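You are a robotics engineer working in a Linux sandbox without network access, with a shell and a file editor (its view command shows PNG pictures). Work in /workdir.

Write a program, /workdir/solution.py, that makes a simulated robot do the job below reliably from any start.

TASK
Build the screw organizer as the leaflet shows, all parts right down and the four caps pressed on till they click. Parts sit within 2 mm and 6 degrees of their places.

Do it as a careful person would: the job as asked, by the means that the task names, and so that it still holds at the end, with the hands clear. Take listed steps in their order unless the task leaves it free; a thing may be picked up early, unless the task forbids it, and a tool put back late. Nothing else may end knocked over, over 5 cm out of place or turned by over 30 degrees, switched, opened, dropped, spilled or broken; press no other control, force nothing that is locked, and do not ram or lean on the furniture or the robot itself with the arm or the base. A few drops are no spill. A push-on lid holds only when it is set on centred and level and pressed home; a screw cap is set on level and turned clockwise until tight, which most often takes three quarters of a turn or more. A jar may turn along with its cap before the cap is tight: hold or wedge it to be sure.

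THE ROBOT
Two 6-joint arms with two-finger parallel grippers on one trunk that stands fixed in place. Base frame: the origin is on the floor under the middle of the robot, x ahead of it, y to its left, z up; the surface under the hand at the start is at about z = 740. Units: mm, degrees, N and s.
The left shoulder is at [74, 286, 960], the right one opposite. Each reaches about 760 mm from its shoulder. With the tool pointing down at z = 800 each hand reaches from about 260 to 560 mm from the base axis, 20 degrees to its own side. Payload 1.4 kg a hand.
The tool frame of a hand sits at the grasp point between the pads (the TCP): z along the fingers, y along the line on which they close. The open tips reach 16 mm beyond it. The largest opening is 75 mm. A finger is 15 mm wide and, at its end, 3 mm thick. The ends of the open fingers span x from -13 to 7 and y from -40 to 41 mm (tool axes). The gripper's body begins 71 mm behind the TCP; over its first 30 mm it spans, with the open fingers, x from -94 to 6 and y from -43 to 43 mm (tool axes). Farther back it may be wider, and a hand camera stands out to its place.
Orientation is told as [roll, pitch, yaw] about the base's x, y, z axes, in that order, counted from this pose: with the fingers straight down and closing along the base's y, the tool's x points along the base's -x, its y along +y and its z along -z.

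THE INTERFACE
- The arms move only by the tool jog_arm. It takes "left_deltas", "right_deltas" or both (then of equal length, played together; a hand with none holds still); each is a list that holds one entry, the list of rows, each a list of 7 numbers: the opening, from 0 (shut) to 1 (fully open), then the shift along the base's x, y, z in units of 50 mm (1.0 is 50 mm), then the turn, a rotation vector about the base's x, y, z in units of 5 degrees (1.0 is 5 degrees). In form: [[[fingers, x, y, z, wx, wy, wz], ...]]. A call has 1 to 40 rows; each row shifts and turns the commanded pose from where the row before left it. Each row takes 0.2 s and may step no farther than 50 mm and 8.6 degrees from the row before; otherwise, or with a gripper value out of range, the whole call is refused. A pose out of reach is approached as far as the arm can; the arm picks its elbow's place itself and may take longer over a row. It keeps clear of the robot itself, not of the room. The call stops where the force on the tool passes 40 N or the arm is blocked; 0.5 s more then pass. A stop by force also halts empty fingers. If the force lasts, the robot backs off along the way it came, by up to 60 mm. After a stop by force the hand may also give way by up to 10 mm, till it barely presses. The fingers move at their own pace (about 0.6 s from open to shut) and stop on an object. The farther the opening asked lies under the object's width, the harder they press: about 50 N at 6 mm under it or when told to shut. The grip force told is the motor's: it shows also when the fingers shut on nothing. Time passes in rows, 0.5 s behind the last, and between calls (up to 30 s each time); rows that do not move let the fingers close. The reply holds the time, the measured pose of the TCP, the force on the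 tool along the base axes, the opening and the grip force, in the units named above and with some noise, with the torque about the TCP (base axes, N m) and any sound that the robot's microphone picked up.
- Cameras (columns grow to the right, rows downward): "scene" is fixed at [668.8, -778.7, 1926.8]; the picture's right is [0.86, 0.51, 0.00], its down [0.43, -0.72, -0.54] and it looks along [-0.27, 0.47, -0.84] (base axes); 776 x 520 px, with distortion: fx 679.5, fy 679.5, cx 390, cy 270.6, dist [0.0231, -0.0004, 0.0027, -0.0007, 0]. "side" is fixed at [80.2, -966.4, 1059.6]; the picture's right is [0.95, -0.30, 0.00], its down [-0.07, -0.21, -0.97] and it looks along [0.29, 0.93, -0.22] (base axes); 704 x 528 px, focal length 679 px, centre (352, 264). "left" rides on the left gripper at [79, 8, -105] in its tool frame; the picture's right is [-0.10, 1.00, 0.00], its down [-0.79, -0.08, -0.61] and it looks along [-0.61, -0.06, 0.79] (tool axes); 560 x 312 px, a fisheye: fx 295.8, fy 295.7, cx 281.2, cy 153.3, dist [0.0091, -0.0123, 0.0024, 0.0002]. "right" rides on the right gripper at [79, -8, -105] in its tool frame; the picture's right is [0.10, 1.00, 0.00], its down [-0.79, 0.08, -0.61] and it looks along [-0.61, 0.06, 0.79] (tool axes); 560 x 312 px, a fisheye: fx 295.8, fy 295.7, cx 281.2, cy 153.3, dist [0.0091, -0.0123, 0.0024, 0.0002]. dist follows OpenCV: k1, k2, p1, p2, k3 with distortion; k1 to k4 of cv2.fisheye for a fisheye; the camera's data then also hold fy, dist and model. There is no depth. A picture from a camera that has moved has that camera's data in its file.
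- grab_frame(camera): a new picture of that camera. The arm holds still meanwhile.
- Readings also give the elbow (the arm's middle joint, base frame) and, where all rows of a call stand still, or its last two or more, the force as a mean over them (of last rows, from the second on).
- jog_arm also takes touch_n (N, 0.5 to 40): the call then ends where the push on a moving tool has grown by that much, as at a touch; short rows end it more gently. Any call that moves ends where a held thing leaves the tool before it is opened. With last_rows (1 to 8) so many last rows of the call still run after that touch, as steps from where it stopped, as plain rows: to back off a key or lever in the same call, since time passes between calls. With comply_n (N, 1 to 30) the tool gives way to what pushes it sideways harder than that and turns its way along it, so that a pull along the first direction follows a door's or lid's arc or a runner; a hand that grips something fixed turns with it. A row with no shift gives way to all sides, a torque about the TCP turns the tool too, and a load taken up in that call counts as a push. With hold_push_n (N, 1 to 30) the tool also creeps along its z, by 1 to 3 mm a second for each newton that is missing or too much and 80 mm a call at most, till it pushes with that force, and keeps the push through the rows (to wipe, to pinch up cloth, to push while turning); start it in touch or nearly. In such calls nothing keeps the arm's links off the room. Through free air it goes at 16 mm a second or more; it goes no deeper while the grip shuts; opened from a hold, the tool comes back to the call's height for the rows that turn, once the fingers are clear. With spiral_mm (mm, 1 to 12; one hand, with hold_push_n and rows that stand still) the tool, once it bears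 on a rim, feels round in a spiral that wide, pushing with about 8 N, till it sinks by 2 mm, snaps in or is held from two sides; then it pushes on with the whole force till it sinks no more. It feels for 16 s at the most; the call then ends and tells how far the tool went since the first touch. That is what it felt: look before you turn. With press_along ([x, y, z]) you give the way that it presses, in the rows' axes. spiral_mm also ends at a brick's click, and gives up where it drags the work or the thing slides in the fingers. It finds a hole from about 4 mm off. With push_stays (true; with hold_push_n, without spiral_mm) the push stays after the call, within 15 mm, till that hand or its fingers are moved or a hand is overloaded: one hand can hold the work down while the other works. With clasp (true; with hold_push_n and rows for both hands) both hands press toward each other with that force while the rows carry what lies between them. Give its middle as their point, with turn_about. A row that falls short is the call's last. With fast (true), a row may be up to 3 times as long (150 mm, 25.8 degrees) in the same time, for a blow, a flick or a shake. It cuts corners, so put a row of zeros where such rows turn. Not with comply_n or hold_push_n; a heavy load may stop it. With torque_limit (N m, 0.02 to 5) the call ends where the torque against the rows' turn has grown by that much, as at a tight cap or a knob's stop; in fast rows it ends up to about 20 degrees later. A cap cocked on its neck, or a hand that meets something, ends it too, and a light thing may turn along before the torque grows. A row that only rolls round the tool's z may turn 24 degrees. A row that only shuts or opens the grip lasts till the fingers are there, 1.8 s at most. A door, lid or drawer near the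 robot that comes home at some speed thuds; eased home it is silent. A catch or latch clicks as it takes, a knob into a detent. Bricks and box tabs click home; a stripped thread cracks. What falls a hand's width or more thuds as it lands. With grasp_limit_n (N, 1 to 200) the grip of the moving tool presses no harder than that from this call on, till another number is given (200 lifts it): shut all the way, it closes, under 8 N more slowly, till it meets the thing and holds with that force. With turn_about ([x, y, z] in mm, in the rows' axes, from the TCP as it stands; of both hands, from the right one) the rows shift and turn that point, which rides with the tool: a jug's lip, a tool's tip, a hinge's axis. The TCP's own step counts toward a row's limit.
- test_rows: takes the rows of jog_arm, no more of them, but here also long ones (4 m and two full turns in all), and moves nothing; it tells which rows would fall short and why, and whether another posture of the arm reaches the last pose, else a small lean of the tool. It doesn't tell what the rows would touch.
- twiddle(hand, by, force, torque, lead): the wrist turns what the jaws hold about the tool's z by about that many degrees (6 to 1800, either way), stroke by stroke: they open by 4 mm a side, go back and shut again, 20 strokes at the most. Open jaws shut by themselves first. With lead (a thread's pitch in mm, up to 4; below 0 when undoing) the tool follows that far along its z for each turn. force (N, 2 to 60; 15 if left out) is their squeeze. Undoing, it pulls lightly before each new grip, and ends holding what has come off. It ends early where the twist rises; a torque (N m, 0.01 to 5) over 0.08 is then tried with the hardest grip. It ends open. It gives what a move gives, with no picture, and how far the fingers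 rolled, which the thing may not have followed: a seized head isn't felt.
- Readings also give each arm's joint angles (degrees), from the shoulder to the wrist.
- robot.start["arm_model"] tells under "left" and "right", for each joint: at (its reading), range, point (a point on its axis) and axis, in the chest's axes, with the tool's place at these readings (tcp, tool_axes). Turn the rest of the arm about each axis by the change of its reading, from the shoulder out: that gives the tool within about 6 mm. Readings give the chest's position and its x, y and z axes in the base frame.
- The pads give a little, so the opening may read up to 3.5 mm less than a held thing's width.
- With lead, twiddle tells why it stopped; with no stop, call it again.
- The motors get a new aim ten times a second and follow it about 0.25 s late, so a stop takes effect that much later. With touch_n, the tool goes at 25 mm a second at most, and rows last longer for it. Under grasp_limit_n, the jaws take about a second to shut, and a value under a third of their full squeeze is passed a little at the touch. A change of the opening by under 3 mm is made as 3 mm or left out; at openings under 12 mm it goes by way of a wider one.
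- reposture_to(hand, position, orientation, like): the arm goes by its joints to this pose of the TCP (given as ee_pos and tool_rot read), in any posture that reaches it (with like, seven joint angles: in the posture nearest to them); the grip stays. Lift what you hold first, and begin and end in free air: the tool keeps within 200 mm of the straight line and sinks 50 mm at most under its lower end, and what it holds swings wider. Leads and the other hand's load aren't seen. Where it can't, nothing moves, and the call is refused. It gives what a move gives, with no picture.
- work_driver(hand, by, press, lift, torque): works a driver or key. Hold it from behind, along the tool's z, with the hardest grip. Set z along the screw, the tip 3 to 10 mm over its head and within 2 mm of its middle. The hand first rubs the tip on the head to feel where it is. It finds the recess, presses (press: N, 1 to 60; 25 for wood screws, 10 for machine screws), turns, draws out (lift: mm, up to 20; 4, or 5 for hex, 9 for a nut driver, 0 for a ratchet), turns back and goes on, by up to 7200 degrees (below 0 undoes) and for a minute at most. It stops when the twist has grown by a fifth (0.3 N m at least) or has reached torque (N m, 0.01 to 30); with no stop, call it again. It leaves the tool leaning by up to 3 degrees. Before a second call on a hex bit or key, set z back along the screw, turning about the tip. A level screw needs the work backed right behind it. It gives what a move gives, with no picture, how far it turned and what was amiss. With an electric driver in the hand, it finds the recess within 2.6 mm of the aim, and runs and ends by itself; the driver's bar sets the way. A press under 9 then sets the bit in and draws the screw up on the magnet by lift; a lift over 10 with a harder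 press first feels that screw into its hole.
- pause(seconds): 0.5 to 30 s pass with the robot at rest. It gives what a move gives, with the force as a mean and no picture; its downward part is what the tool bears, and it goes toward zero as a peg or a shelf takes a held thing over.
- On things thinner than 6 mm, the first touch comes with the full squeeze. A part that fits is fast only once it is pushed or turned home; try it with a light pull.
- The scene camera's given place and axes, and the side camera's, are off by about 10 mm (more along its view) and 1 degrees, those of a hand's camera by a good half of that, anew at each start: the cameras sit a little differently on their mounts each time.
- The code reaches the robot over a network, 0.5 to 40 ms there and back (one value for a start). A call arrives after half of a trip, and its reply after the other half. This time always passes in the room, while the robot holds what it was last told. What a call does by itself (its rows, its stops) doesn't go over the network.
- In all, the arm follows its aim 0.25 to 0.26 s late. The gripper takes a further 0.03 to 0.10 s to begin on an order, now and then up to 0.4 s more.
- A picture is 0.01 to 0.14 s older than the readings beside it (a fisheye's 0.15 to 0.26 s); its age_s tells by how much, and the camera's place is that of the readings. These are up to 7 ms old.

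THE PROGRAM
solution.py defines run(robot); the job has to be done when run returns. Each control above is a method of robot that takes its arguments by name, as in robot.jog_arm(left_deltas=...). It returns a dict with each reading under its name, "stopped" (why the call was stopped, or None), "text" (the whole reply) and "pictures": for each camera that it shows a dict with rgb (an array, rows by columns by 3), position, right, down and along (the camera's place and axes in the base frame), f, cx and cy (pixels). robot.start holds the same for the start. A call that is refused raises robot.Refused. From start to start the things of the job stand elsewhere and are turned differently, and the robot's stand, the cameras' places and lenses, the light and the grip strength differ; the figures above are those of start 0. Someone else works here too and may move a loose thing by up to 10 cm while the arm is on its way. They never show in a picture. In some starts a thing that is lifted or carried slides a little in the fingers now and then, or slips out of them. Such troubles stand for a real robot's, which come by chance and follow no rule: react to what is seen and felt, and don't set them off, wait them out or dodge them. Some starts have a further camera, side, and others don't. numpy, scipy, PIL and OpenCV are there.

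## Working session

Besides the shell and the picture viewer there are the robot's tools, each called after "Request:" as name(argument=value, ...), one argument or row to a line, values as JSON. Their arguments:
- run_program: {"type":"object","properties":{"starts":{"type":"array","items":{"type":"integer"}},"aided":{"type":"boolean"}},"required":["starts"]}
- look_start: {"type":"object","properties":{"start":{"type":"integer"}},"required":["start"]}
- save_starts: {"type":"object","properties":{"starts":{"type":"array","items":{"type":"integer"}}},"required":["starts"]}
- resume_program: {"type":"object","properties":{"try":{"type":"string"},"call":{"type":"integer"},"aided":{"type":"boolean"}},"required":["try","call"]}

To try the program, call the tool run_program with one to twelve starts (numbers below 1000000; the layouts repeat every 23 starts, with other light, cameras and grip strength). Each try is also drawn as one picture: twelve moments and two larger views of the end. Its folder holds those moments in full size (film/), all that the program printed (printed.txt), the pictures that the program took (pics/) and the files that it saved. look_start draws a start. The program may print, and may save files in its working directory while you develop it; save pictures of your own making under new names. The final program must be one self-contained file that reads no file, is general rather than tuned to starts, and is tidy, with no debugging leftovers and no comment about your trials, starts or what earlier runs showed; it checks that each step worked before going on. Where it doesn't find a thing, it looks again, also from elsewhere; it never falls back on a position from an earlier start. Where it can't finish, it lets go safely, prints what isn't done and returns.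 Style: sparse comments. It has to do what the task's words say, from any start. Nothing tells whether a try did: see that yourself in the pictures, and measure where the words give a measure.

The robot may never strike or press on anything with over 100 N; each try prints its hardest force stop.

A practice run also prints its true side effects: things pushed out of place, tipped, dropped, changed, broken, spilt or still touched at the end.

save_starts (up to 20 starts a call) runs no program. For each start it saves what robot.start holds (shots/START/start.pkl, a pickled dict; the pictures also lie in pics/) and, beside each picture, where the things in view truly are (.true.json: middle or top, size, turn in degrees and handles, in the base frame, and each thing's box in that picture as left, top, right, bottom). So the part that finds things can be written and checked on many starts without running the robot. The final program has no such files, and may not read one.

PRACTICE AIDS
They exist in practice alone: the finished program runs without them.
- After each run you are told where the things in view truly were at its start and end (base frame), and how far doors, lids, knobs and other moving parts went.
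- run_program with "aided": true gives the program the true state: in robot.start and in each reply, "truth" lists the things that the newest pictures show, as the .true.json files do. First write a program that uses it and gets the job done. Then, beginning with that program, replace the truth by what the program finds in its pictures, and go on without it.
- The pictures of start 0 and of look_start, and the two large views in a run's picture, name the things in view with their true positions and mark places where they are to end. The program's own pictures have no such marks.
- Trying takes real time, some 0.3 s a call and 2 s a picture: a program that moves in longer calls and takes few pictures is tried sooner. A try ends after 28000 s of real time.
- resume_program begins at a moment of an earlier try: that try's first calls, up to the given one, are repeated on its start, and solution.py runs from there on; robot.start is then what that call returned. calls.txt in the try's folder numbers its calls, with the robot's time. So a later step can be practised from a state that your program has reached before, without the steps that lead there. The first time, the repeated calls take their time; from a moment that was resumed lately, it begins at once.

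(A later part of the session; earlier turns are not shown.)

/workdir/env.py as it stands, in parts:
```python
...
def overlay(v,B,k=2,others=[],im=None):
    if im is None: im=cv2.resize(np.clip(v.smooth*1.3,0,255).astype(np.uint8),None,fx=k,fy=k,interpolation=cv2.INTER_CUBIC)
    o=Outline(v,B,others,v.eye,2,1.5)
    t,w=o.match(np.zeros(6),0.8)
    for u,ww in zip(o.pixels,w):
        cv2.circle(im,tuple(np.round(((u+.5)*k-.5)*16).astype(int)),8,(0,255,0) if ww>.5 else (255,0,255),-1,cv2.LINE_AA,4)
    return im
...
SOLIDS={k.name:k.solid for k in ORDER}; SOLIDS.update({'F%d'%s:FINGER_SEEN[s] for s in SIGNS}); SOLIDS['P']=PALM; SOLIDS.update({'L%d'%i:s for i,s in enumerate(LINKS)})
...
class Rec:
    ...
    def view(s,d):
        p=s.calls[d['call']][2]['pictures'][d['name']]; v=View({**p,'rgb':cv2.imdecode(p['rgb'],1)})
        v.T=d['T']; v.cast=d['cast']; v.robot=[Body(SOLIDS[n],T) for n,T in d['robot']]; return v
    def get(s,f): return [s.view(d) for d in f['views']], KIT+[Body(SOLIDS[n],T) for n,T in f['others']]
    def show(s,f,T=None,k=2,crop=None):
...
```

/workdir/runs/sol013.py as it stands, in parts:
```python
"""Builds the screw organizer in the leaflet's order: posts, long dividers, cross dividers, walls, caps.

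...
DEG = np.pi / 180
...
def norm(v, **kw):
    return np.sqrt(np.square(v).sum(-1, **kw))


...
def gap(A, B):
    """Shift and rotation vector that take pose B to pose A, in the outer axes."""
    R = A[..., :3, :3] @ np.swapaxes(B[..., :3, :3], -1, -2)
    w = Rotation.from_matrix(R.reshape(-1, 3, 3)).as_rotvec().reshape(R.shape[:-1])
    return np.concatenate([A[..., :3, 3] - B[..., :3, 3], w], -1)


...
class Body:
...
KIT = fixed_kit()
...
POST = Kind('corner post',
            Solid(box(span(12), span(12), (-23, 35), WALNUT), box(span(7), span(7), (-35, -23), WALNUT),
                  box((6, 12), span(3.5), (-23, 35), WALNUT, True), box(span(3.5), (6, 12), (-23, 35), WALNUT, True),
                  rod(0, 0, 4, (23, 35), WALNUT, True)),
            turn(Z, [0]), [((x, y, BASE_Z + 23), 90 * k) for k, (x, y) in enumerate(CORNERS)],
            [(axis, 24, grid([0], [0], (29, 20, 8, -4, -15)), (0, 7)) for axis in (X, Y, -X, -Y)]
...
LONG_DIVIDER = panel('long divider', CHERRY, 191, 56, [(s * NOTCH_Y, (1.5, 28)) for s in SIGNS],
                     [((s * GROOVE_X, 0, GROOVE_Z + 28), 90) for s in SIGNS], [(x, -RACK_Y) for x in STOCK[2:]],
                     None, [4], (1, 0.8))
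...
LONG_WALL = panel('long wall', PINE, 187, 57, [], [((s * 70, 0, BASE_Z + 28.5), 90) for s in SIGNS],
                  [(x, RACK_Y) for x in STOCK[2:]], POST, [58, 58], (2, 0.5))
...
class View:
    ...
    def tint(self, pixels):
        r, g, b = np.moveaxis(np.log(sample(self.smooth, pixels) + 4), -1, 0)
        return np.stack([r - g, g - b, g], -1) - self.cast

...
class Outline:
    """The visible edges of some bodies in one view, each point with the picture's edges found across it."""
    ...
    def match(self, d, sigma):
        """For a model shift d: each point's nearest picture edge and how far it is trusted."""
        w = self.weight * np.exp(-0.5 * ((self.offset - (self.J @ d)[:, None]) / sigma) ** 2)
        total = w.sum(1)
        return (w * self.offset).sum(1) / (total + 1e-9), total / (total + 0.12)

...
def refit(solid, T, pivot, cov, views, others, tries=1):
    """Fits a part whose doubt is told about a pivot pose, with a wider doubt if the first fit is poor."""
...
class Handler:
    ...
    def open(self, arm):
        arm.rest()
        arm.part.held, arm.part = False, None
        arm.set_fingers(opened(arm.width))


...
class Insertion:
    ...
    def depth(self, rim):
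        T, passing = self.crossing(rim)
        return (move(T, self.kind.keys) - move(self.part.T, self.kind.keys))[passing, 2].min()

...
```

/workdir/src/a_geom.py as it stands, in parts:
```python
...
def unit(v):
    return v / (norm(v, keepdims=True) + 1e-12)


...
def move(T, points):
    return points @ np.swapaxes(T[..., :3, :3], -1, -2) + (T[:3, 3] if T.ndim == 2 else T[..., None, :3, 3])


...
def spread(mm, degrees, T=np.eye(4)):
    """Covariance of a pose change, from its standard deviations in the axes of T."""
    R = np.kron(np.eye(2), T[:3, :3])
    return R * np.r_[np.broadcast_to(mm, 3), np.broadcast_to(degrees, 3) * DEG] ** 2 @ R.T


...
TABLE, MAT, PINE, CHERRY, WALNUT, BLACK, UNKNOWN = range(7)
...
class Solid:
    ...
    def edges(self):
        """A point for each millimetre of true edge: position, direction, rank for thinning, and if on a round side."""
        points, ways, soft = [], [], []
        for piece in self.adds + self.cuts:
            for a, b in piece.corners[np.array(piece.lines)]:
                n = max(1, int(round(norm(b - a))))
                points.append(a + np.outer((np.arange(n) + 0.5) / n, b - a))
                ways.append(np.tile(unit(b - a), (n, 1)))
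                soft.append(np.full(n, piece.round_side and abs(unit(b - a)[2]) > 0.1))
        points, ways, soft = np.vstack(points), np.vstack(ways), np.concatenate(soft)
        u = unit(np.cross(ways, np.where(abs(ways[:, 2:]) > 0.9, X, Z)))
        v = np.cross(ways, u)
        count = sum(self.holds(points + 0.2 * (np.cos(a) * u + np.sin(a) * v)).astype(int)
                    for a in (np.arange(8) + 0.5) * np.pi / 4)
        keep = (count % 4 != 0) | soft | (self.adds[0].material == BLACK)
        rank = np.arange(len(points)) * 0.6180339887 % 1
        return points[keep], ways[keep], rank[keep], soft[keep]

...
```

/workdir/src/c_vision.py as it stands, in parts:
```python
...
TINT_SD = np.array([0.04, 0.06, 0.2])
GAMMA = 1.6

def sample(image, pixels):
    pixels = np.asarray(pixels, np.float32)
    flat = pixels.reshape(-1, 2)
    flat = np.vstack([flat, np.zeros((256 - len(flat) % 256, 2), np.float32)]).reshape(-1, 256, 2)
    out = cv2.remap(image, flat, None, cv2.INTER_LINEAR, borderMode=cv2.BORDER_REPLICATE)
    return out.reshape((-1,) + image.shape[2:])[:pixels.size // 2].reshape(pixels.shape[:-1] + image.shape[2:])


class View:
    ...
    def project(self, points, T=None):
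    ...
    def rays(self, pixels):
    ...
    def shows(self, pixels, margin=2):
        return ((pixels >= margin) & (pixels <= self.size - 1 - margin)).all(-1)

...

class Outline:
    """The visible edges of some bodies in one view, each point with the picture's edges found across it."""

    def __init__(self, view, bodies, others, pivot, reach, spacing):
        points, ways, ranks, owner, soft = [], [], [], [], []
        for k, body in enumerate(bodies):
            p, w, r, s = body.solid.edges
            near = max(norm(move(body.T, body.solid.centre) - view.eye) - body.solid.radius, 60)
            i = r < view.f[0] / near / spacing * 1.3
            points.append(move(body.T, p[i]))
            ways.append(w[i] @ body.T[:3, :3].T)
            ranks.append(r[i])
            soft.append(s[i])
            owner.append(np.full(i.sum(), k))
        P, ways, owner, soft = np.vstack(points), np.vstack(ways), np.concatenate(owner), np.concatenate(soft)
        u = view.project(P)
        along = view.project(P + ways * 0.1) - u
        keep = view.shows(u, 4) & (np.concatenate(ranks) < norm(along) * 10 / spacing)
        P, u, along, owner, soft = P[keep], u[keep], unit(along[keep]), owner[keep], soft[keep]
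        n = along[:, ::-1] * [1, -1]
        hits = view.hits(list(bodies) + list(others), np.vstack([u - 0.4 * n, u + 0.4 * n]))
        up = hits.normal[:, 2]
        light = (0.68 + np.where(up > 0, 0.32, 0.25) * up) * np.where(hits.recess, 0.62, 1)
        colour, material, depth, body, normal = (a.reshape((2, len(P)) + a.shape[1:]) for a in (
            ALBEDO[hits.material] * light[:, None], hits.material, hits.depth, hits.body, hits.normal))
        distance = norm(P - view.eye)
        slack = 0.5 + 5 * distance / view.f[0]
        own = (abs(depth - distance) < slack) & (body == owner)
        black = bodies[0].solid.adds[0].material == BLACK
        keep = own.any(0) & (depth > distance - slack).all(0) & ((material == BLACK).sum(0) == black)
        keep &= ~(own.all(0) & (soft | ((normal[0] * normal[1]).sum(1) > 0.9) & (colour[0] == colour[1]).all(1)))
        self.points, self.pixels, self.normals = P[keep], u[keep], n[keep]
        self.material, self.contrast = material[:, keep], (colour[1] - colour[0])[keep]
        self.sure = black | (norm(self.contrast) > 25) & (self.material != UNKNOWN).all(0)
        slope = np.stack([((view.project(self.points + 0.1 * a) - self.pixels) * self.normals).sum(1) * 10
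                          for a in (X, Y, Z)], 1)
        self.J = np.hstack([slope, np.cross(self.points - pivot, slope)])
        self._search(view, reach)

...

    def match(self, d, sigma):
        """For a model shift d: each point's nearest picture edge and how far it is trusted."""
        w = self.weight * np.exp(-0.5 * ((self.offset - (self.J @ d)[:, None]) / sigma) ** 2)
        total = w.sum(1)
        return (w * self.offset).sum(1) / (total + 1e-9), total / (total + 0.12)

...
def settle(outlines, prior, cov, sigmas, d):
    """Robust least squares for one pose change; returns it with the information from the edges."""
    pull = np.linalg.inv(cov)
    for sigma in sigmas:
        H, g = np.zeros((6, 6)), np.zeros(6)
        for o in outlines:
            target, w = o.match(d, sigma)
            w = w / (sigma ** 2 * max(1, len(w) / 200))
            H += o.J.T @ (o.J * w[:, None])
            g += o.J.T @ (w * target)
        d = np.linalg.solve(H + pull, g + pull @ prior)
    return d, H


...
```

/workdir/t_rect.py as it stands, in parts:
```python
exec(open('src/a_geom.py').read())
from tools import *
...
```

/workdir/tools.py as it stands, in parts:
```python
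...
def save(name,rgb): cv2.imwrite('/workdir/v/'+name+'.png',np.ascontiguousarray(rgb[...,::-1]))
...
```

View /workdir/v/a.png

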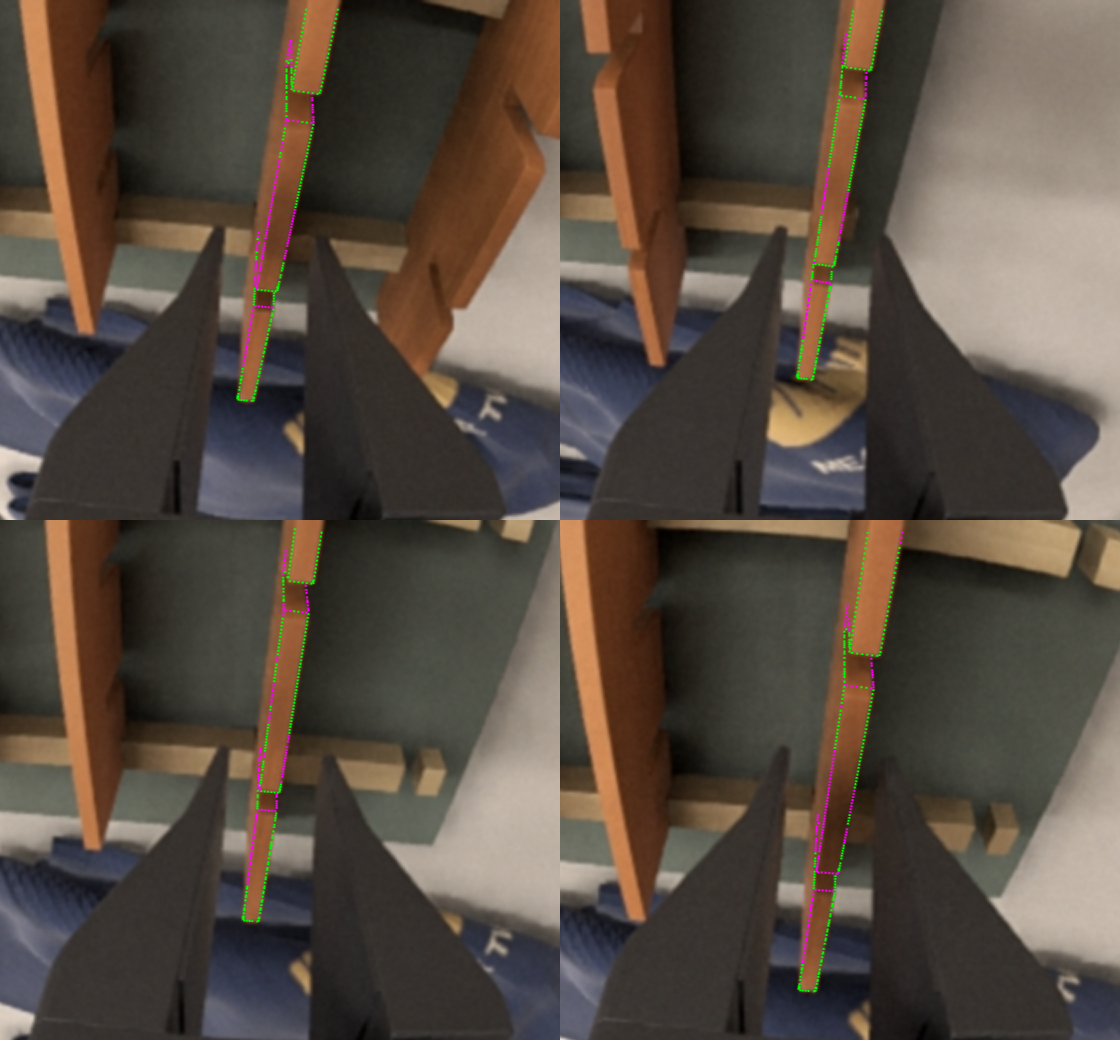

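```bash
cd /workdir; python - <<'E'
def sub(f,a,b,n=1):
    s=open(f).read(); assert a in s,(f,a); open(f,'w').write(s.replace(a,b,n))
f='src/c_vision.py'
sub(f,'''        hits = view.hits(list(bodies) + list(others), np.vstack([u - 0.4 * n, u + 0.4 * n]))
''','''        beside = np.vstack([u - 0.4 * n, u + 0.4 * n])
        hits = view.hits(list(bodies) + list(others), beside)
        off_face = ((view.eye + view.rays(beside) * hits.depth[:, None] - np.vstack([P, P])) * hits.normal).sum(1)
''')
sub(f,'''        own = (abs(depth - distance) < slack) & (body == owner)
''','''        own = ((abs(depth - distance) < slack) | (abs(off_face).reshape(2, -1) < 0.05)) & (body == owner)
''')
sub(f,"keep = own.any(0) & (depth > distance - slack).all(0) &","keep = own.any(0) & (own | (depth > distance - slack)).all(0) &")
E
cat > t42.py <<'E'
from env import *
R=Rec('013_start0')
def redo(R,f,tries=1):
    views,others=R.get(f); return refit(SOLIDS[f['kind']],f['T'],f['pivot'],f['cov'],views,others,tries)
F=[f for f in R.fits if f['who']=='sight' and 'divider' in f['kind']]
print(np.array([(f['q'],redo(R,f).quality) for f in F]).T)
F=[f for f in R.fits if f['who']=='regrip' and 'long divider' in f['kind'] and len(f['views'])>1]
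f=F[2]; fit=redo(R,f); print(f['call'],f['q'],fit.quality,gap(fit.T,f['fit'])/np.repeat([1,DEG],3))
ims=R.show(f,fit.T,k=2)
save('a',np.vstack(ims))
E
python t42.py
```

```text
[[0.45 0.44 0.59 0.43 0.54 0.46 0.5  0.49 0.36 0.46 0.42 0.3  0.54 0.51 0.45 0.23 0.4  0.42 0.37]
 [0.42 0.41 0.48 0.4  0.47 0.4  0.43 0.43 0.34 0.41 0.4  0.28 0.49 0.45 0.38 0.23 0.33 0.32 0.34]]
340 0.5996946797367663 0.5256595623758423 [ 0.03 -0.02  0.01 -0.02 -0.05  0.  ]
```

View /workdir/v/a.png

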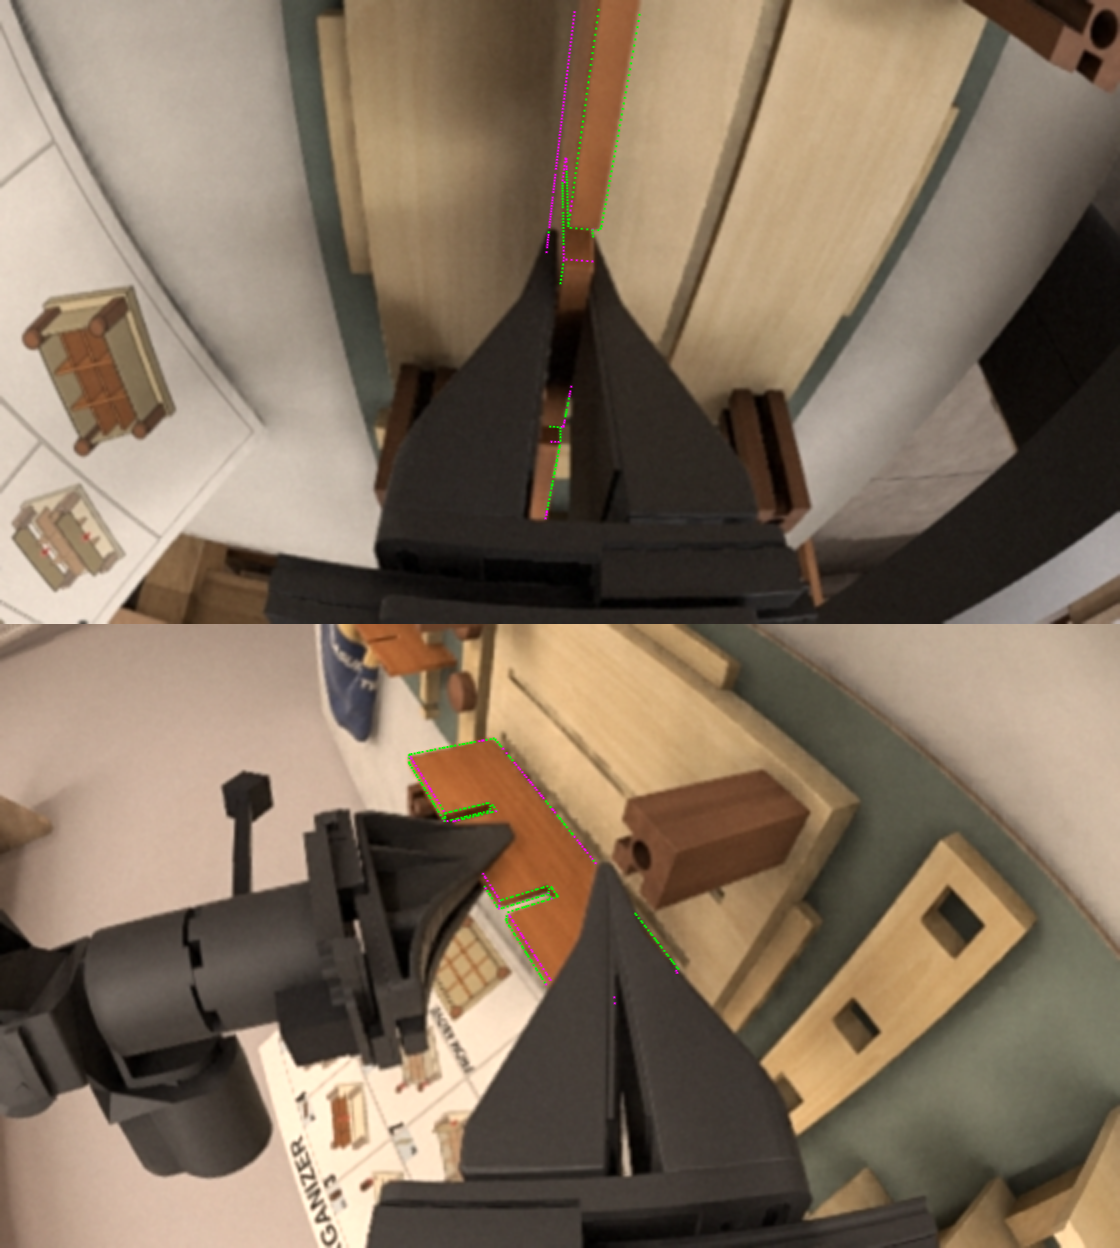

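```bash
cd /workdir; grep -n -E "DIP|regrip" runs/013_start0/dev.txt | awk '/long divider/{c++} c>=0' | sed -n '/DIP long divider 0 0/,$p' | head -8 | cut -c1-200; cat > t43.py <<'E'
from env import *
R=Rec('013_start0')
F=[f for f in R.fits if f['who']=='run']
f=F[4]; print(f['kind'],f['call'],gap(f['fit'],LONG_DIVIDER.sites[1])/np.repeat([1,DEG],3),f['T'][:3,3])
views,others=R.get(f)
def pic(v,T,box,k,solid=LONG_DIVIDER.solid,extra=[]):
    x0,y0,x1,y1=box
    raw=cv2.resize(np.clip(v.smooth*1.35,0,255).astype(np.uint8),None,fx=k,fy=k,interpolation=cv2.INTER_CUBIC)
    im=overlay(v,[Body(solid,T)]+extra,k,[b for b in others if b not in extra],raw.copy())
    return np.hstack([raw[y0*k:y1*k,x0*k:x1*k],im[y0*k:y1*k,x0*k:x1*k]])
a=pic(views[0],f['fit'],(240,0,340,220),3,extra=[KIT[1]]); b=pic(views[1],f['fit'],(190,30,360,200),3,extra=[KIT[1]])
W=max(a.shape[1],b.shape[1]); save('a',np.vstack([np.pad(i,((0,0),(0,W-i.shape[1]),(0,0))) for i in (a,b)]))
E
python t43.py
```

```text
386: DIP long divider 0 0 felt -1.6 seen -0.6 [-4.54 -2.46  2.27]
389:  regrip [-0.11 -0.04 -0.02 -0.08 -0.06  0.01] q 0.66 n 357 grip [ 0.16 -0.7  -1.73  0.94  0.14 -0.55]
390: DIP long divider 0 0 felt -0.4 seen -0.4 [-4.46 -2.79  3.48]
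397:  regrip [ 0.33 -0.26 -0.09  0.47  0.28 -0.13] q 0.58 n 345 grip [ 0.5  -0.96 -1.83  1.41  0.43 -0.68]
406:  regrip [ 0.12 -0.11 -0.1   0.25  0.07 -0.03] q 0.59 n 347 grip [ 0.61 -1.07 -1.92  1.65  0.5  -0.71]
413:  regrip [-0.1  -0.12 -0.03  0.17 -0.13  0.  ] q 0.55 n 346 grip [ 0.52 -1.19 -1.96  1.83  0.37 -0.7 ]
422:  regrip [ 0.04 -0.04 -0.06  0.3  -0.01 -0.07] q 0.57 n 343 grip [ 0.55 -1.23 -2.01  2.13  0.36 -0.77]
425:  regrip [-0.28  0.42  0.14 -0.86 -0.11  0.13] q 0.67 n 358 grip [ 0.28 -0.82 -1.88  1.27  0.25 -0.64]
long divider 621 [ 0.31 -0.38 -0.28  0.03 -1.83  0.04] [23.67 -0.11 50.78]
```

View /workdir/v/a.png

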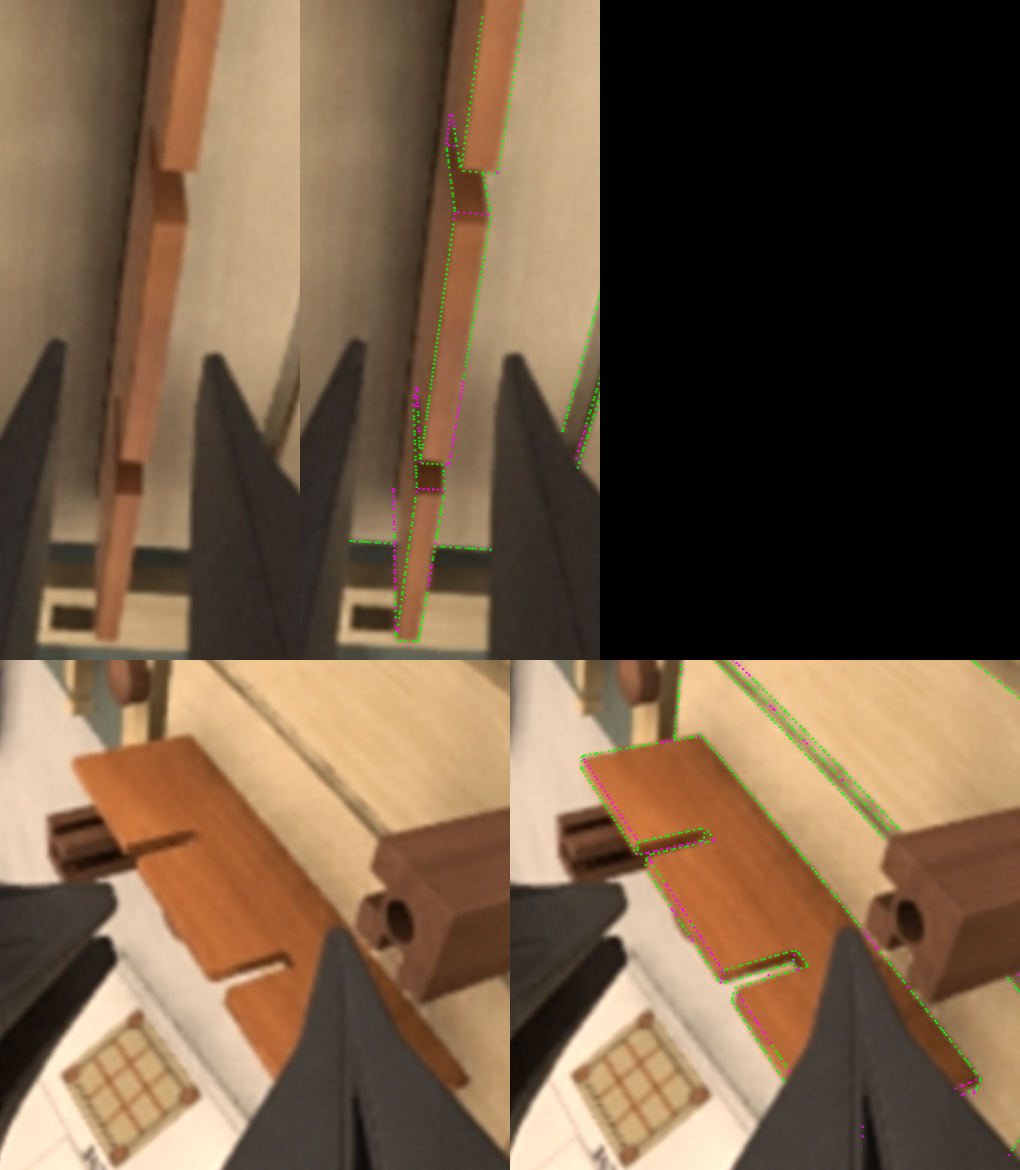

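```bash
cd /workdir; cat > t44.py <<'E'
from env import *
import collections
NAMES='table mat pine cherry walnut black unk'.split()
for run in ('013_start0','013_start14','013_start21','013_start8'):
  R=Rec(run); rows=collections.defaultdict(list); seen=set()
  F=[f for f in R.fits if f['who'] in('regrip','run','sight') and f['call']<700]
  for f in F[::3]:
    views,others=R.get(f); me=Body(SOLIDS[f['kind']],f['fit'])
    for v in views:
        for b in [me]+others:
            if b is not me and b.solid is not POST.solid and b is not KIT[1]: continue
            if b.solid is POST.solid and b is not me and abs(b.T[1,3])>110: continue
            o=Outline(v,[b],[x for x in others+[me] if x is not b],v.eye,2.5,2)
            if len(o.points)<10: continue
            t,w=o.match(np.zeros(6),0.9); m=b.solid.adds[0].material
            sil=(o.material==m).sum(0)==1; out=np.where(o.material[0]==m,1,-1); bg=np.where(o.material[0]==m,o.material[1],o.material[0])
            d=norm(o.points-v.eye)
            tin=v.tint(o.pixels-2*o.normals*out[:,None])[:,2]; tout=v.tint(o.pixels+2*o.normals*out[:,None])[:,2]
            for k in np.flatnonzero(sil): rows[NAMES[m],NAMES[bg[k]]].append((t[k]*out[k],w[k],d[k],tout[k]-tin[k]))
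  print(run)
  for key,r in sorted(rows.items()):
    r=np.array(r)
    if len(r)<300: continue
    ok=r[:,1]>.5; s='  %s|%s n %d found %.2f'%(*key,len(r),ok.mean())
    for lo,hi in ((0,170),(170,240),(240,600)):
        k=ok&(r[:,2]>lo)&(r[:,2]<hi)
        s+='  d<%d %+.2f±%.2f'%(hi,np.median(r[k,0]),r[k,0].std()) if k.sum()>30 else '  '+' '*16
    for lo,hi in ((-3,-.2),(-.2,.3),(.3,3)):
        k=ok&(r[:,3]>lo)&(r[:,3]<hi)
        s+='  c<%.1f %+.2f'%(hi,np.median(r[k,0])) if k.sum()>30 else '  '+' '*11
    print(s)
E
python t44.py
```

```text
013_start0
  cherry|mat n 975 found 0.62  d<170 -0.14±0.24  d<240 +0.06±0.39  d<600 -0.26±0.22  c<-0.2 -0.07  c<0.3 -0.08             
  cherry|pine n 4506 found 0.55  d<170 -0.58±0.31  d<240 -0.02±0.34  d<600 +0.04±0.42  c<-0.2 +0.11  c<0.3 -0.22  c<3.0 -0.38
  cherry|table n 411 found 0.95                                      d<600 -0.18±0.32                            c<3.0 -0.18
  cherry|unk n 1143 found 0.96                    d<240 -0.01±0.28  d<600 +0.13±0.36  c<-0.2 -0.05  c<0.3 -0.05  c<3.0 +0.14
  cherry|walnut n 747 found 0.76                                      d<600 +0.70±0.52  c<-0.2 +0.34  c<0.3 +0.70  c<3.0 +0.99
  pine|cherry n 645 found 0.80                    d<240 -0.20±0.14  d<600 -0.13±0.33  c<-0.2 -0.15                          
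  pine|mat n 6108 found 0.88  d<170 -0.17±0.45  d<240 -0.33±0.30  d<600 -0.17±0.26  c<-0.2 -0.26  c<0.3 -0.25             
  pine|table n 367 found 0.73                    d<240 -0.03±0.21  d<600 -0.10±0.28               c<0.3 -0.02  c<3.0 -0.16
  walnut|mat n 1159 found 0.85  d<170 -0.22±0.35  d<240 -0.31±0.36  d<600 -0.27±0.32               c<0.3 -0.23  c<3.0 -0.26
  walnut|pine n 7839 found 0.87  d<170 -0.13±0.41  d<240 -0.30±0.36  d<600 -0.36±0.46               c<0.3 -0.61  c<3.0 -0.27
  walnut|table n 2124 found 0.97  d<170 -0.19±0.26  d<240 -0.32±0.22  d<600 -0.29±0.18               c<0.3 +0.19  c<3.0 -0.27
  walnut|unk n 1408 found 0.83  d<170 -0.03±0.32  d<240 -0.27±0.35  d<600 -0.25±0.29  c<-0.2 +0.28  c<0.3 -0.04  c<3.0 -0.19
013_start14
  cherry|mat n 1079 found 0.63  d<170 -0.05±0.20  d<240 +0.04±0.44  d<600 -0.15±0.43  c<-0.2 -0.03  c<0.3 -0.08             
  cherry|pine n 2478 found 0.51  d<170 -0.43±0.31  d<240 -0.33±0.45  d<600 +0.04±0.44               c<0.3 -0.36  c<3.0 -0.26
  cherry|unk n 480 found 0.95                    d<240 -0.09±0.35  d<600 +0.10±0.40  c<-0.2 -0.09  c<0.3 -0.21  c<3.0 +0.20
  pine|cherry n 327 found 0.98                                      d<600 -0.06±0.23  c<-0.2 -0.06                          
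  pine|mat n 7347 found 0.90  d<170 -0.24±0.21  d<240 -0.16±0.24  d<600 -0.12±0.29  c<-0.2 -0.14  c<0.3 -0.34             
  walnut|mat n 1079 found 0.72  d<170 -0.22±0.45  d<240 -0.25±0.38  d<600 -0.18±0.38               c<0.3 -0.27  c<3.0 -0.17
  walnut|pine n 5532 found 0.86  d<170 -0.11±0.41  d<240 -0.14±0.39  d<600 -0.19±0.43               c<0.3 -0.27  c<3.0 -0.16
  walnut|table n 1879 found 0.96  d<170 -0.05±0.29  d<240 -0.21±0.29  d<600 -0.29±0.24               c<0.3 -0.47  c<3.0 -0.16
  walnut|unk n 1259 found 0.97  d<170 -0.01±0.21  d<240 -0.30±0.33  d<600 -0.21±0.37                            c<3.0 -0.07
013_start21
  cherry|mat n 1077 found 0.56  d<170 -0.08±0.19  d<240 +0.09±0.38  d<600 +0.09±0.52  c<-0.2 -0.06  c<0.3 -0.03             
  cherry|pine n 1764 found 0.51  d<170 -0.55±0.33  d<240 -0.23±0.50  d<600 -0.09±0.51               c<0.3 -0.38  c<3.0 -0.30
  cherry|unk n 304 found 0.85                    d<240 +0.03±0.45                    c<-0.2 -0.04  c<0.3 +0.13  c<3.0 -0.20
  pine|cherry n 1092 found 0.87                    d<240 +0.11±0.29  d<600 +0.02±0.26  c<-0.2 +0.08                          
  pine|mat n 5192 found 0.82  d<170 +0.20±0.27  d<240 -0.20±0.29  d<600 -0.15±0.37  c<-0.2 -0.16  c<0.3 -0.49             
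  walnut|mat n 751 found 0.71  d<170 -0.30±0.32  d<240 -0.41±0.39  d<600 -0.17±0.35               c<0.3 -0.15  c<3.0 -0.28
  walnut|pine n 4227 found 0.87  d<170 -0.30±0.43  d<240 -0.28±0.35  d<600 -0.21±0.40               c<0.3 -0.29  c<3.0 -0.26
  walnut|table n 1356 found 0.90  d<170 -0.12±0.32  d<240 -0.25±0.26  d<600 -0.35±0.31                            c<3.0 -0.28
  walnut|unk n 1627 found 0.91  d<170 -0.11±0.33  d<240 -0.42±0.30  d<600 -0.39±0.40               c<0.3 -0.22  c<3.0 -0.32
013_start8
  cherry|mat n 1234 found 0.56  d<170 -0.16±0.26  d<240 -0.22±0.33  d<600 +0.06±0.62  c<-0.2 -0.25  c<0.3 -0.14  c<3.0 +0.03
  cherry|pine n 3768 found 0.55  d<170 -0.47±0.37  d<240 -0.23±0.59  d<600 +0.00±0.43  c<-0.2 -0.49  c<0.3 -0.23  c<3.0 -0.21
  cherry|table n 316 found 0.91                                      d<600 +0.02±0.37                            c<3.0 -0.03
  cherry|unk n 402 found 0.86  d<170 -0.07±0.22  d<240 +0.10±0.35  d<600 +0.15±0.36  c<-0.2 +0.17  c<0.3 +0.01  c<3.0 -0.01
  cherry|walnut n 536 found 0.72                    d<240 -0.24±0.29  d<600 +0.03±0.43  c<-0.2 +0.01  c<0.3 -0.32             
  pine|cherry n 1681 found 0.69  d<170 -0.02±0.34  d<240 -0.16±0.29  d<600 -0.11±0.22  c<-0.2 -0.11                          
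  pine|mat n 7452 found 0.88  d<170 -0.20±0.37  d<240 -0.18±0.33  d<600 -0.18±0.33  c<-0.2 -0.18  c<0.3 -0.34             
  pine|table n 303 found 0.91                    d<240 -0.10±0.18  d<600 -0.24±0.33               c<0.3 -0.17             
  walnut|mat n 1347 found 0.79  d<170 -0.23±0.47  d<240 -0.13±0.42  d<600 -0.12±0.40               c<0.3 -0.26  c<3.0 -0.11
  walnut|pine n 6887 found 0.86  d<170 -0.12±0.41  d<240 -0.16±0.39  d<600 -0.26±0.40  c<-0.2 -0.18  c<0.3 -0.16  c<3.0 -0.20
  walnut|table n 2451 found 0.99  d<170 -0.12±0.31  d<240 -0.30±0.24  d<600 -0.16±0.29               c<0.3 -0.74  c<3.0 -0.20
  walnut|unk n 2697 found 0.90  d<170 -0.17±0.32  d<240 -0.26±0.34  d<600 -0.16±0.41  c<-0.2 -0.02  c<0.3 -0.10  c<3.0 -0.21
```

```bash
cd /workdir; cat > t45.py <<'E'
from env import *
R=Rec('013_start8')
F=[f for f in R.fits if f['who']=='regrip' and 'long wall' in f['kind'] and len(f['views'])>1]
f=F[2]; print(f['call'],f['q'],f['n'])
save('a',np.vstack(R.show(f,k=2)))
E
python t45.py; awk '/=== step 8/{c++} c==1' runs/013_start8/dev.txt | grep -E "regrip|DIP|watcher|holds|sight|closed" | head -24 | cut -c1-170
```

```text
704 0.6349199546645552 268
holds long wall 1.8 [('left', [-3.0, 0.0, 26.0], [0.5, 0.0, -0.87])]
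  sight [-0.12  0.82 -2.11  0.86  0.58  0.34] q 0.71 n 108
  sight [ 0.02  0.08  0.68 -0.21 -0.17 -0.05] q 0.69 n 123
  closed 5.1 6.0 [ 0.59 -0.    1.32 -0.   -0.15  0.  ]
  regrip [ 1.7   0.43 -2.12  0.37  5.16  0.45] q 0.63 n 79 grip [ 2.29  0.43 -0.8   0.37  5.01  0.45]
holds long wall -4.1 [('left', [-3.0, -0.0, 26.0], [0.57, 0.01, -0.82])]
  watcher [1.42 1.7 ] 24 own 3.74
  regrip [ 0.05  0.28  1.14 -1.9  -4.59  0.35] q 0.49 n 248 grip [ 2.35  0.71  0.34 -1.56  0.43  0.73]
  regrip [-0.21  0.01  0.96 -0.44  0.04  0.31] q 0.64 n 267 grip [ 2.13  0.73  1.3  -2.    0.47  1.04]
  regrip [ 0.04 -0.01  0.01 -0.06 -0.16 -0.01] q 0.63 n 268 grip [ 2.17  0.72  1.3  -2.06  0.31  1.03]
  regrip [ 0.04  0.06 -0.03 -0.    0.05 -0.01] q 0.63 n 267 grip [ 2.21  0.78  1.27 -2.06  0.37  1.02]
  regrip [-0.    0.01  0.01 -0.02  0.01 -0.  ] q 0.62 n 263 grip [ 2.2   0.79  1.29 -2.08  0.38  1.02]
  regrip [-0.08  0.04 -0.09 -0.02  0.01  0.03] q 0.63 n 260 grip [ 2.12  0.83  1.2  -2.1   0.38  1.05]
  regrip [ 0.13  0.02 -0.24 -0.07  0.3   0.05] q 0.59 n 287 grip [ 2.25  0.85  0.96 -2.16  0.69  1.1 ]
 DIP long wall 0 0 felt 2.2 seen 1.4 [-4.74  1.57  1.87]
  regrip [-0.05  0.05 -0.17 -0.02  0.03  0.01] q 0.59 n 289 grip [ 2.2   0.9   0.79 -2.19  0.72  1.11]
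 DIP long wall 0 0 felt 1.9 seen 1.4 [-1.21  0.77  4.25]
  regrip [ 0.26 -0.13  0.64  0.07 -0.17 -0.03] q 0.63 n 272 grip [ 2.46  0.77  1.43 -2.12  0.55  1.07]
  regrip [-0.11  0.08 -0.11 -0.16 -0.09  0.05] q 0.53 n 258 grip [ 2.35  0.85  1.32 -2.27  0.46  1.12]
  regrip [-0.2   0.12 -0.15 -0.02  0.13  0.04] q 0.53 n 261 grip [ 2.15  0.97  1.17 -2.3   0.59  1.16]
  regrip [-0.02 -0.07  0.04  0.01  0.03  0.02] q 0.52 n 260 grip [ 2.13  0.9   1.21 -2.28  0.62  1.17]
  regrip [ 0.02 -0.03  0.21  0.08  0.05 -0.03] q 0.63 n 275 grip [ 2.16  0.87  1.41 -2.2   0.68  1.14]
  regrip [-0.24  0.22 -0.64 -0.09  0.09  0.  ] q 0.64 n 271 grip [ 1.92  1.09  0.77 -2.29  0.77  1.14]
 DIP long wall 0 1 felt 2.7 seen 1.3 [-7.71  2.51  0.64]
```

View /workdir/v/a.png

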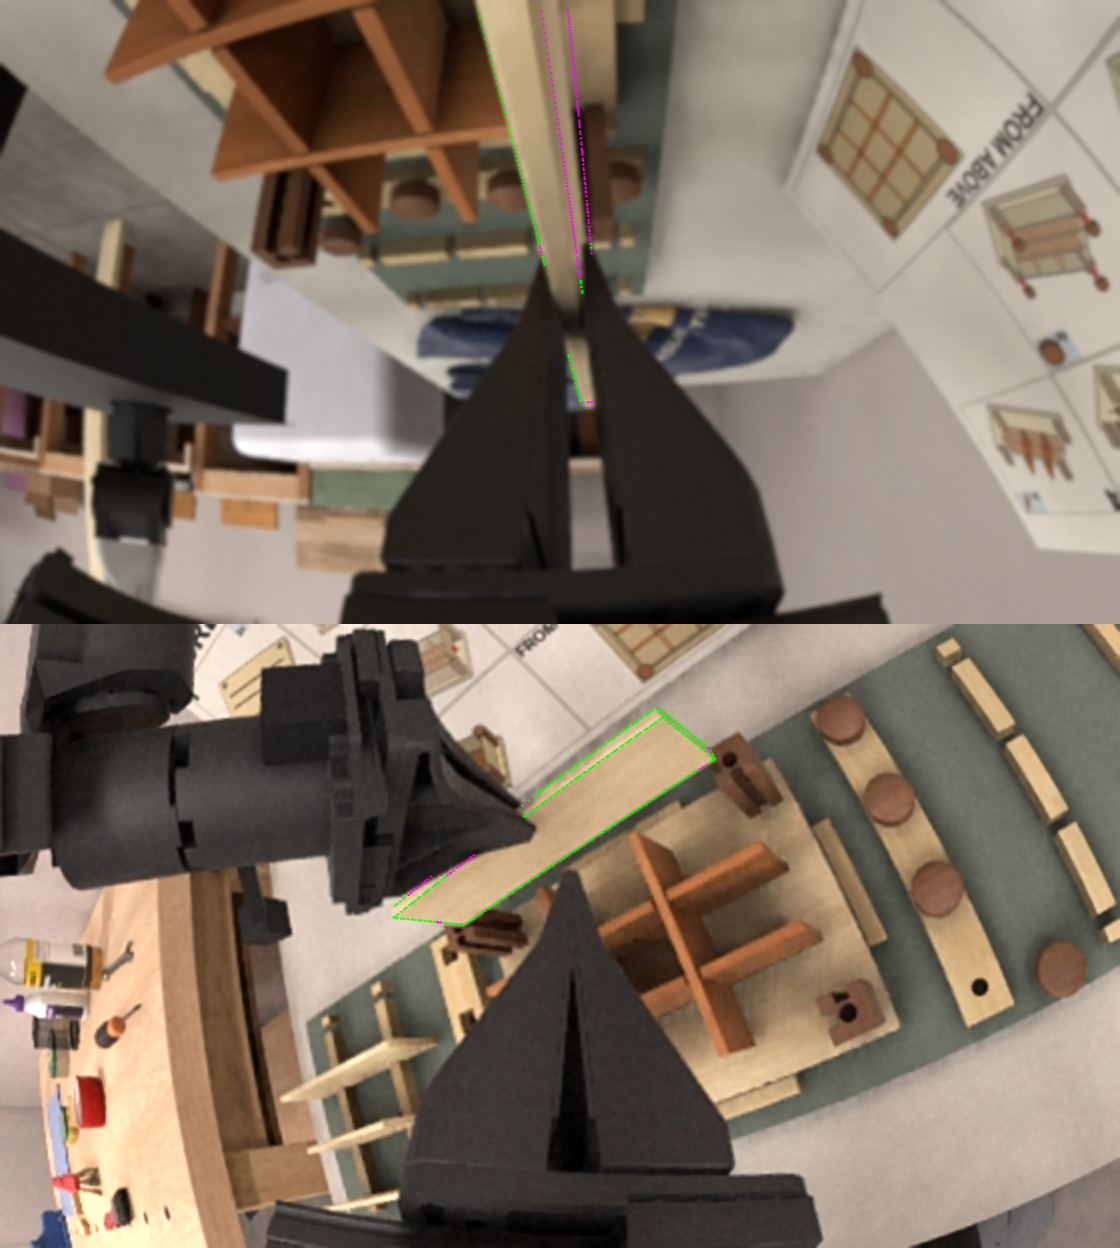

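```bash
cd /workdir; python - <<'E'
def sub(f,a,b,n=1):
    s=open(f).read(); assert a in s,(f,a); open(f,'w').write(s.replace(a,b,n))
f='src/a_geom.py'
sub(f,'''        """A point for each millimetre of true edge: position, direction, rank for thinning, and if on a round side."""
        points, ways, soft = [], [], []''','''        """A point for each millimetre of true edge: position, direction, rank for thinning, if on a round side, edge."""
        points, ways, soft, edge = [], [], [], []''')
sub(f,'''        points, ways, soft = np.vstack(points), np.vstack(ways), np.concatenate(soft)
''','''                edge.append(np.full(n, len(edge) - len(edge) % (6 if piece.round_side and n < 4 else 1)))
        points, ways, soft, edge = map(np.concatenate, (points, ways, soft, edge))
''')
sub(f,"rank[keep], soft[keep]","rank[keep], soft[keep], edge[keep]")
f='src/c_vision.py'
s=open(f).read()
a=s.index("class Outline:"); b=s.index("        u = view.project(P)\n")
s=s[:a]+'''class Outline:
    """The visible edges of some bodies in one view, each point with the picture's edges found across it.

    share is a point's weight: those on one edge have a part of their error in common.
    """

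    def __init__(self, view, bodies, others, pivot, reach, spacing):
        rows = []
        for k, body in enumerate(bodies):
            near = max(norm(move(body.T, body.solid.centre) - view.eye) - body.solid.radius, 60)
            p, w, r, s, e = (a[body.solid.edges[2] < view.f[0] / near / spacing * 1.3] for a in body.solid.edges)
            rows.append((move(body.T, p), w @ body.T[:3, :3].T, r, s, e + 1000 * k, np.full(len(p), k)))
        P, ways, ranks, soft, edge, owner = map(np.concatenate, zip(*rows))
'''+s[b:]
s=s.replace('''(np.concatenate(ranks) < norm(along) * 10 / spacing)
        P, u, along, owner, soft = P[keep], u[keep], unit(along[keep]), owner[keep], soft[keep]
''','''(ranks < norm(along) * 10 / spacing)
        P, u, along, owner, soft, edge = (a[keep] for a in (P, u, unit(along), owner, soft, edge))
''')
a=s.index("        self.sure = black |"); b=s.index("    def match(self, d, sigma):")
s=s[:a]+'''        self.border = self.material[0] != self.material[1]
        self.sure = black | self.border & (self.material != UNKNOWN).all(0)
        self.share = np.where(self.border, 1, 0.5) / (1 + 0.3 * np.bincount(edge[keep])[edge[keep]])
        self.slope = np.stack([((view.project(self.points + 0.1 * a) - self.pixels) * self.normals).sum(1) * 10
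                               for a in (X, Y, Z)], 1)
        self.J = self.about(pivot)
        self._search(view, reach)
        self.offset += EDGE_SHRINK * (own[0, keep].astype(int) - own[1, keep])[:, None] * (not black)

    def about(self, pivot):
        """Pixels across the edge for a shift of the bodies and a turn about the pivot."""
        return np.hstack([self.slope, np.cross(self.points - pivot, self.slope)])

    def _search(self, view, reach):
        s = np.arange(-reach - 2, reach + 2.01, 0.5)
        u, n = self.pixels[:, None], self.normals[:, None]
        line = u + s[:, None] * n
        profile = sum(sample(view.smooth, line + k * n[..., ::-1] * [1, -1]) for k in (-1.2, 0, 1.2)) / 3
        if reach <= 5:
            level = profile.mean(1, keepdims=True) + 1
            profile = level * (profile / level) ** GAMMA / GAMMA
        step, grey = profile[:, 3:] - profile[:, :-3], unit(profile[:, 3:] + profile[:, :-3])
        s = (s[3:] + s[:-3]) / 2
        light = (step * grey).sum(-1)
        hue = norm(step - light[..., None] * grey)
        if MODE[0] == 0:
            r = np.where(((norm(self.contrast) > 25) & (self.material != UNKNOWN).all(0))[:, None], np.einsum('nsc,nc->ns', step, np.float32(unit(self.contrast))), norm(step))
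        else:
            r = np.hypot(light, hue * np.where(self.border, MODE[0], 1)[:, None])
            r = np.where((self.sure | ~self.border & (norm(self.contrast) > 25))[:, None] & (np.einsum('nsc,nc->ns', step - MODE[1] * self.border[:, None, None] * light[..., None] * grey, np.float32(self.contrast)) < 0), 0, r)
        peak = (r[:, 1:-1] > r[:, :-2]) & (r[:, 1:-1] >= r[:, 2:]) & view.shows(line[:, 2:-3], 2)
        strength = np.where(peak, r[:, 1:-1], 0)
        best = np.argsort(-strength, 1)[:, :2 + int(reach) // 5]
        rows = np.arange(len(r))[:, None]
        a, b, c = r[rows, best], r[rows, best + 1], r[rows, best + 2]
        self.offset = s[best + 1] + np.clip(0.25 * (a - c) / np.minimum(a - 2 * b + c, -1e-6), -0.5, 0.5)
        strength = strength[rows, best]
        self.weight = np.clip((strength - 4) / 12, 0, 1) * np.where(self.sure, 1, 0.6)[:, None]
        self.weight *= np.sqrt(np.maximum(strength, 0) / np.maximum(strength[:, :1], 1))
        for material, k in zip(self.material, (-2.2, 2.2)):
            odds = view.odds(u + (self.offset[..., None] + k) * n)[rows[:, 0], :, material]
            self.weight *= np.where(material[:, None] == UNKNOWN, 1, np.minimum(0.3 + 3 * odds, 1))

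'''+s[b:]
s=s.replace("GAMMA = 1.6","GAMMA, EDGE_SHRINK = 1.6, 0.2\nMODE = [0, 0]")
s=s.replace('''        H, g = np.zeros((6, 6)), np.zeros(6)
''','''        H, g = np.zeros_like(cov), np.zeros_like(d)
''').replace("w = w / (sigma ** 2 * max(1, len(w) / 200))","w = w * o.share * 2.5 / sigma ** 2")
open(f,'w').write(s)
E
cat > t46.py <<'E'
from env import *
import collections
NAMES='table mat pine cherry walnut black unk'.split()
data=[]
for run in ('013_start0','013_start14','013_start21','013_start8'):
  R=Rec(run)
  F=[f for f in R.fits if f['who'] in('regrip','run','sight') and f['call']<720]
  for f in F[::5]: data.append((f,*R.get(f)))
for mode in ([0,0],[1,0],[2,0],[3,0],[2,.8],[3,.8],[5,.8]):
  MODE[:]=mode; rows=collections.defaultdict(list)
  for f,views,others in data:
    me=Body(SOLIDS[f['kind']],f['fit'])
    for v in views:
        for b in [me]+others:
            if b is not me and b is not KIT[1] and b.solid not in (LONG_DIVIDER.solid,LONG_WALL.solid): continue
            o=Outline(v,[b],[x for x in others+[me] if x is not b],b.T[:3,3],2.5,3)
            if len(o.points)<30: continue
            d,_=settle([o],np.zeros(6),spread(.5,.5),[1,.8,.6,.6],np.zeros(6))
            t,w=o.match(d,0.9); t=t-o.J@d; m=b.solid.adds[0].material
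            out=np.where(o.material[0]==m,1,-1); bg=np.where(o.material[0]==m,o.material[1],o.material[0])
            for k in range(len(t)): rows[m,bg[k]].append((t[k]*out[k],w[k]))
  s=''
  for key,r in sorted(rows.items()):
    r=np.array(r)
    if len(r)<900: continue
    ok=r[:,1]>.5; s+=' %s|%s %.2f %+.2f±%.2f'%(NAMES[key[0]][0],NAMES[key[1]][0],ok.mean(),np.median(r[ok,0]),r[ok,0].std())
  print(mode,s)
E
python t46.py
```

```text
[0, 0]  p|t 0.59 +0.08±0.33 p|m 0.89 +0.00±0.31 p|p 0.86 +0.06±0.48 p|c 0.84 +0.03±0.24 p|u 0.90 +0.10±0.50 c|t 0.94 +0.09±0.32 c|m 0.61 -0.04±0.34 c|p 0.60 +0.08±0.46 c|c 0.63 +0.11±0.47 c|w 0.81 +0.14±0.40 c|u 0.91 +0.07±0.32 w|p 0.83 +0.02±0.41 w|w 0.69 -0.07±0.50 w|u 0.86 +0.03±0.28
[1, 0]  p|t 0.86 +0.04±0.38 p|m 0.90 +0.00±0.31 p|p 0.86 +0.06±0.48 p|c 0.84 +0.04±0.23 p|u 0.90 +0.09±0.50 c|t 0.94 +0.08±0.32 c|m 0.82 -0.03±0.34 c|p 0.68 +0.08±0.46 c|c 0.64 +0.11±0.47 c|w 0.86 +0.14±0.41 c|u 0.91 +0.07±0.32 w|p 0.81 +0.02±0.39 w|w 0.69 -0.07±0.50 w|u 0.86 +0.04±0.28
[2, 0]  p|t 0.88 +0.04±0.38 p|m 0.92 +0.01±0.30 p|p 0.86 +0.06±0.48 p|c 0.86 +0.06±0.24 p|u 0.91 +0.10±0.48 c|t 0.94 +0.06±0.31 c|m 0.87 -0.01±0.32 c|p 0.71 +0.06±0.48 c|c 0.63 +0.11±0.48 c|w 0.88 +0.16±0.43 c|u 0.93 +0.06±0.31 w|p 0.84 +0.01±0.40 w|w 0.69 -0.07±0.50 w|u 0.87 +0.02±0.27
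[3, 0]  p|t 0.88 +0.05±0.35 p|m 0.92 +0.01±0.30 p|p 0.86 +0.06±0.48 p|c 0.87 +0.09±0.24 p|u 0.91 +0.10±0.48 c|t 0.95 +0.03±0.31 c|m 0.88 +0.02±0.33 c|p 0.73 +0.04±0.49 c|c 0.63 +0.11±0.49 c|w 0.89 +0.16±0.43 c|u 0.94 +0.05±0.32 w|p 0.87 -0.01±0.40 w|w 0.69 -0.07±0.50 w|u 0.89 -0.00±0.27
[2, 0.8]  p|t 0.90 +0.03±0.37 p|m 0.93 +0.01±0.30 p|p 0.86 +0.06±0.48 p|c 0.86 +0.06±0.24 p|u 0.91 +0.11±0.48 c|t 0.95 +0.06±0.31 c|m 0.91 -0.01±0.32 c|p 0.78 +0.06±0.47 c|c 0.63 +0.10±0.49 c|w 0.90 +0.14±0.40 c|u 0.94 +0.06±0.31 w|p 0.86 +0.01±0.41 w|w 0.69 -0.07±0.50 w|u 0.87 +0.01±0.27
[3, 0.8]  p|t 0.90 +0.04±0.36 p|m 0.94 +0.02±0.29 p|p 0.86 +0.06±0.48 p|c 0.88 +0.09±0.25 p|u 0.92 +0.12±0.47 c|t 0.95 +0.03±0.31 c|m 0.92 +0.01±0.32 c|p 0.80 +0.05±0.47 c|c 0.63 +0.10±0.49 c|w 0.91 +0.15±0.43 c|u 0.94 +0.05±0.32 w|p 0.88 -0.01±0.41 w|w 0.69 -0.07±0.50 w|u 0.89 -0.01±0.28
[5, 0.8]  p|t 0.91 +0.03±0.37 p|m 0.95 +0.03±0.29 p|p 0.86 +0.06±0.48 p|c 0.90 +0.11±0.27 p|u 0.92 +0.13±0.46 c|t 0.96 +0.00±0.33 c|m 0.92 +0.04±0.36 c|p 0.83 +0.03±0.49 c|c 0.63 +0.09±0.50 c|w 0.91 +0.15±0.46 c|u 0.95 +0.03±0.34 w|p 0.90 -0.03±0.42 w|w 0.69 -0.07±0.51 w|u 0.89 -0.04±0.26
```

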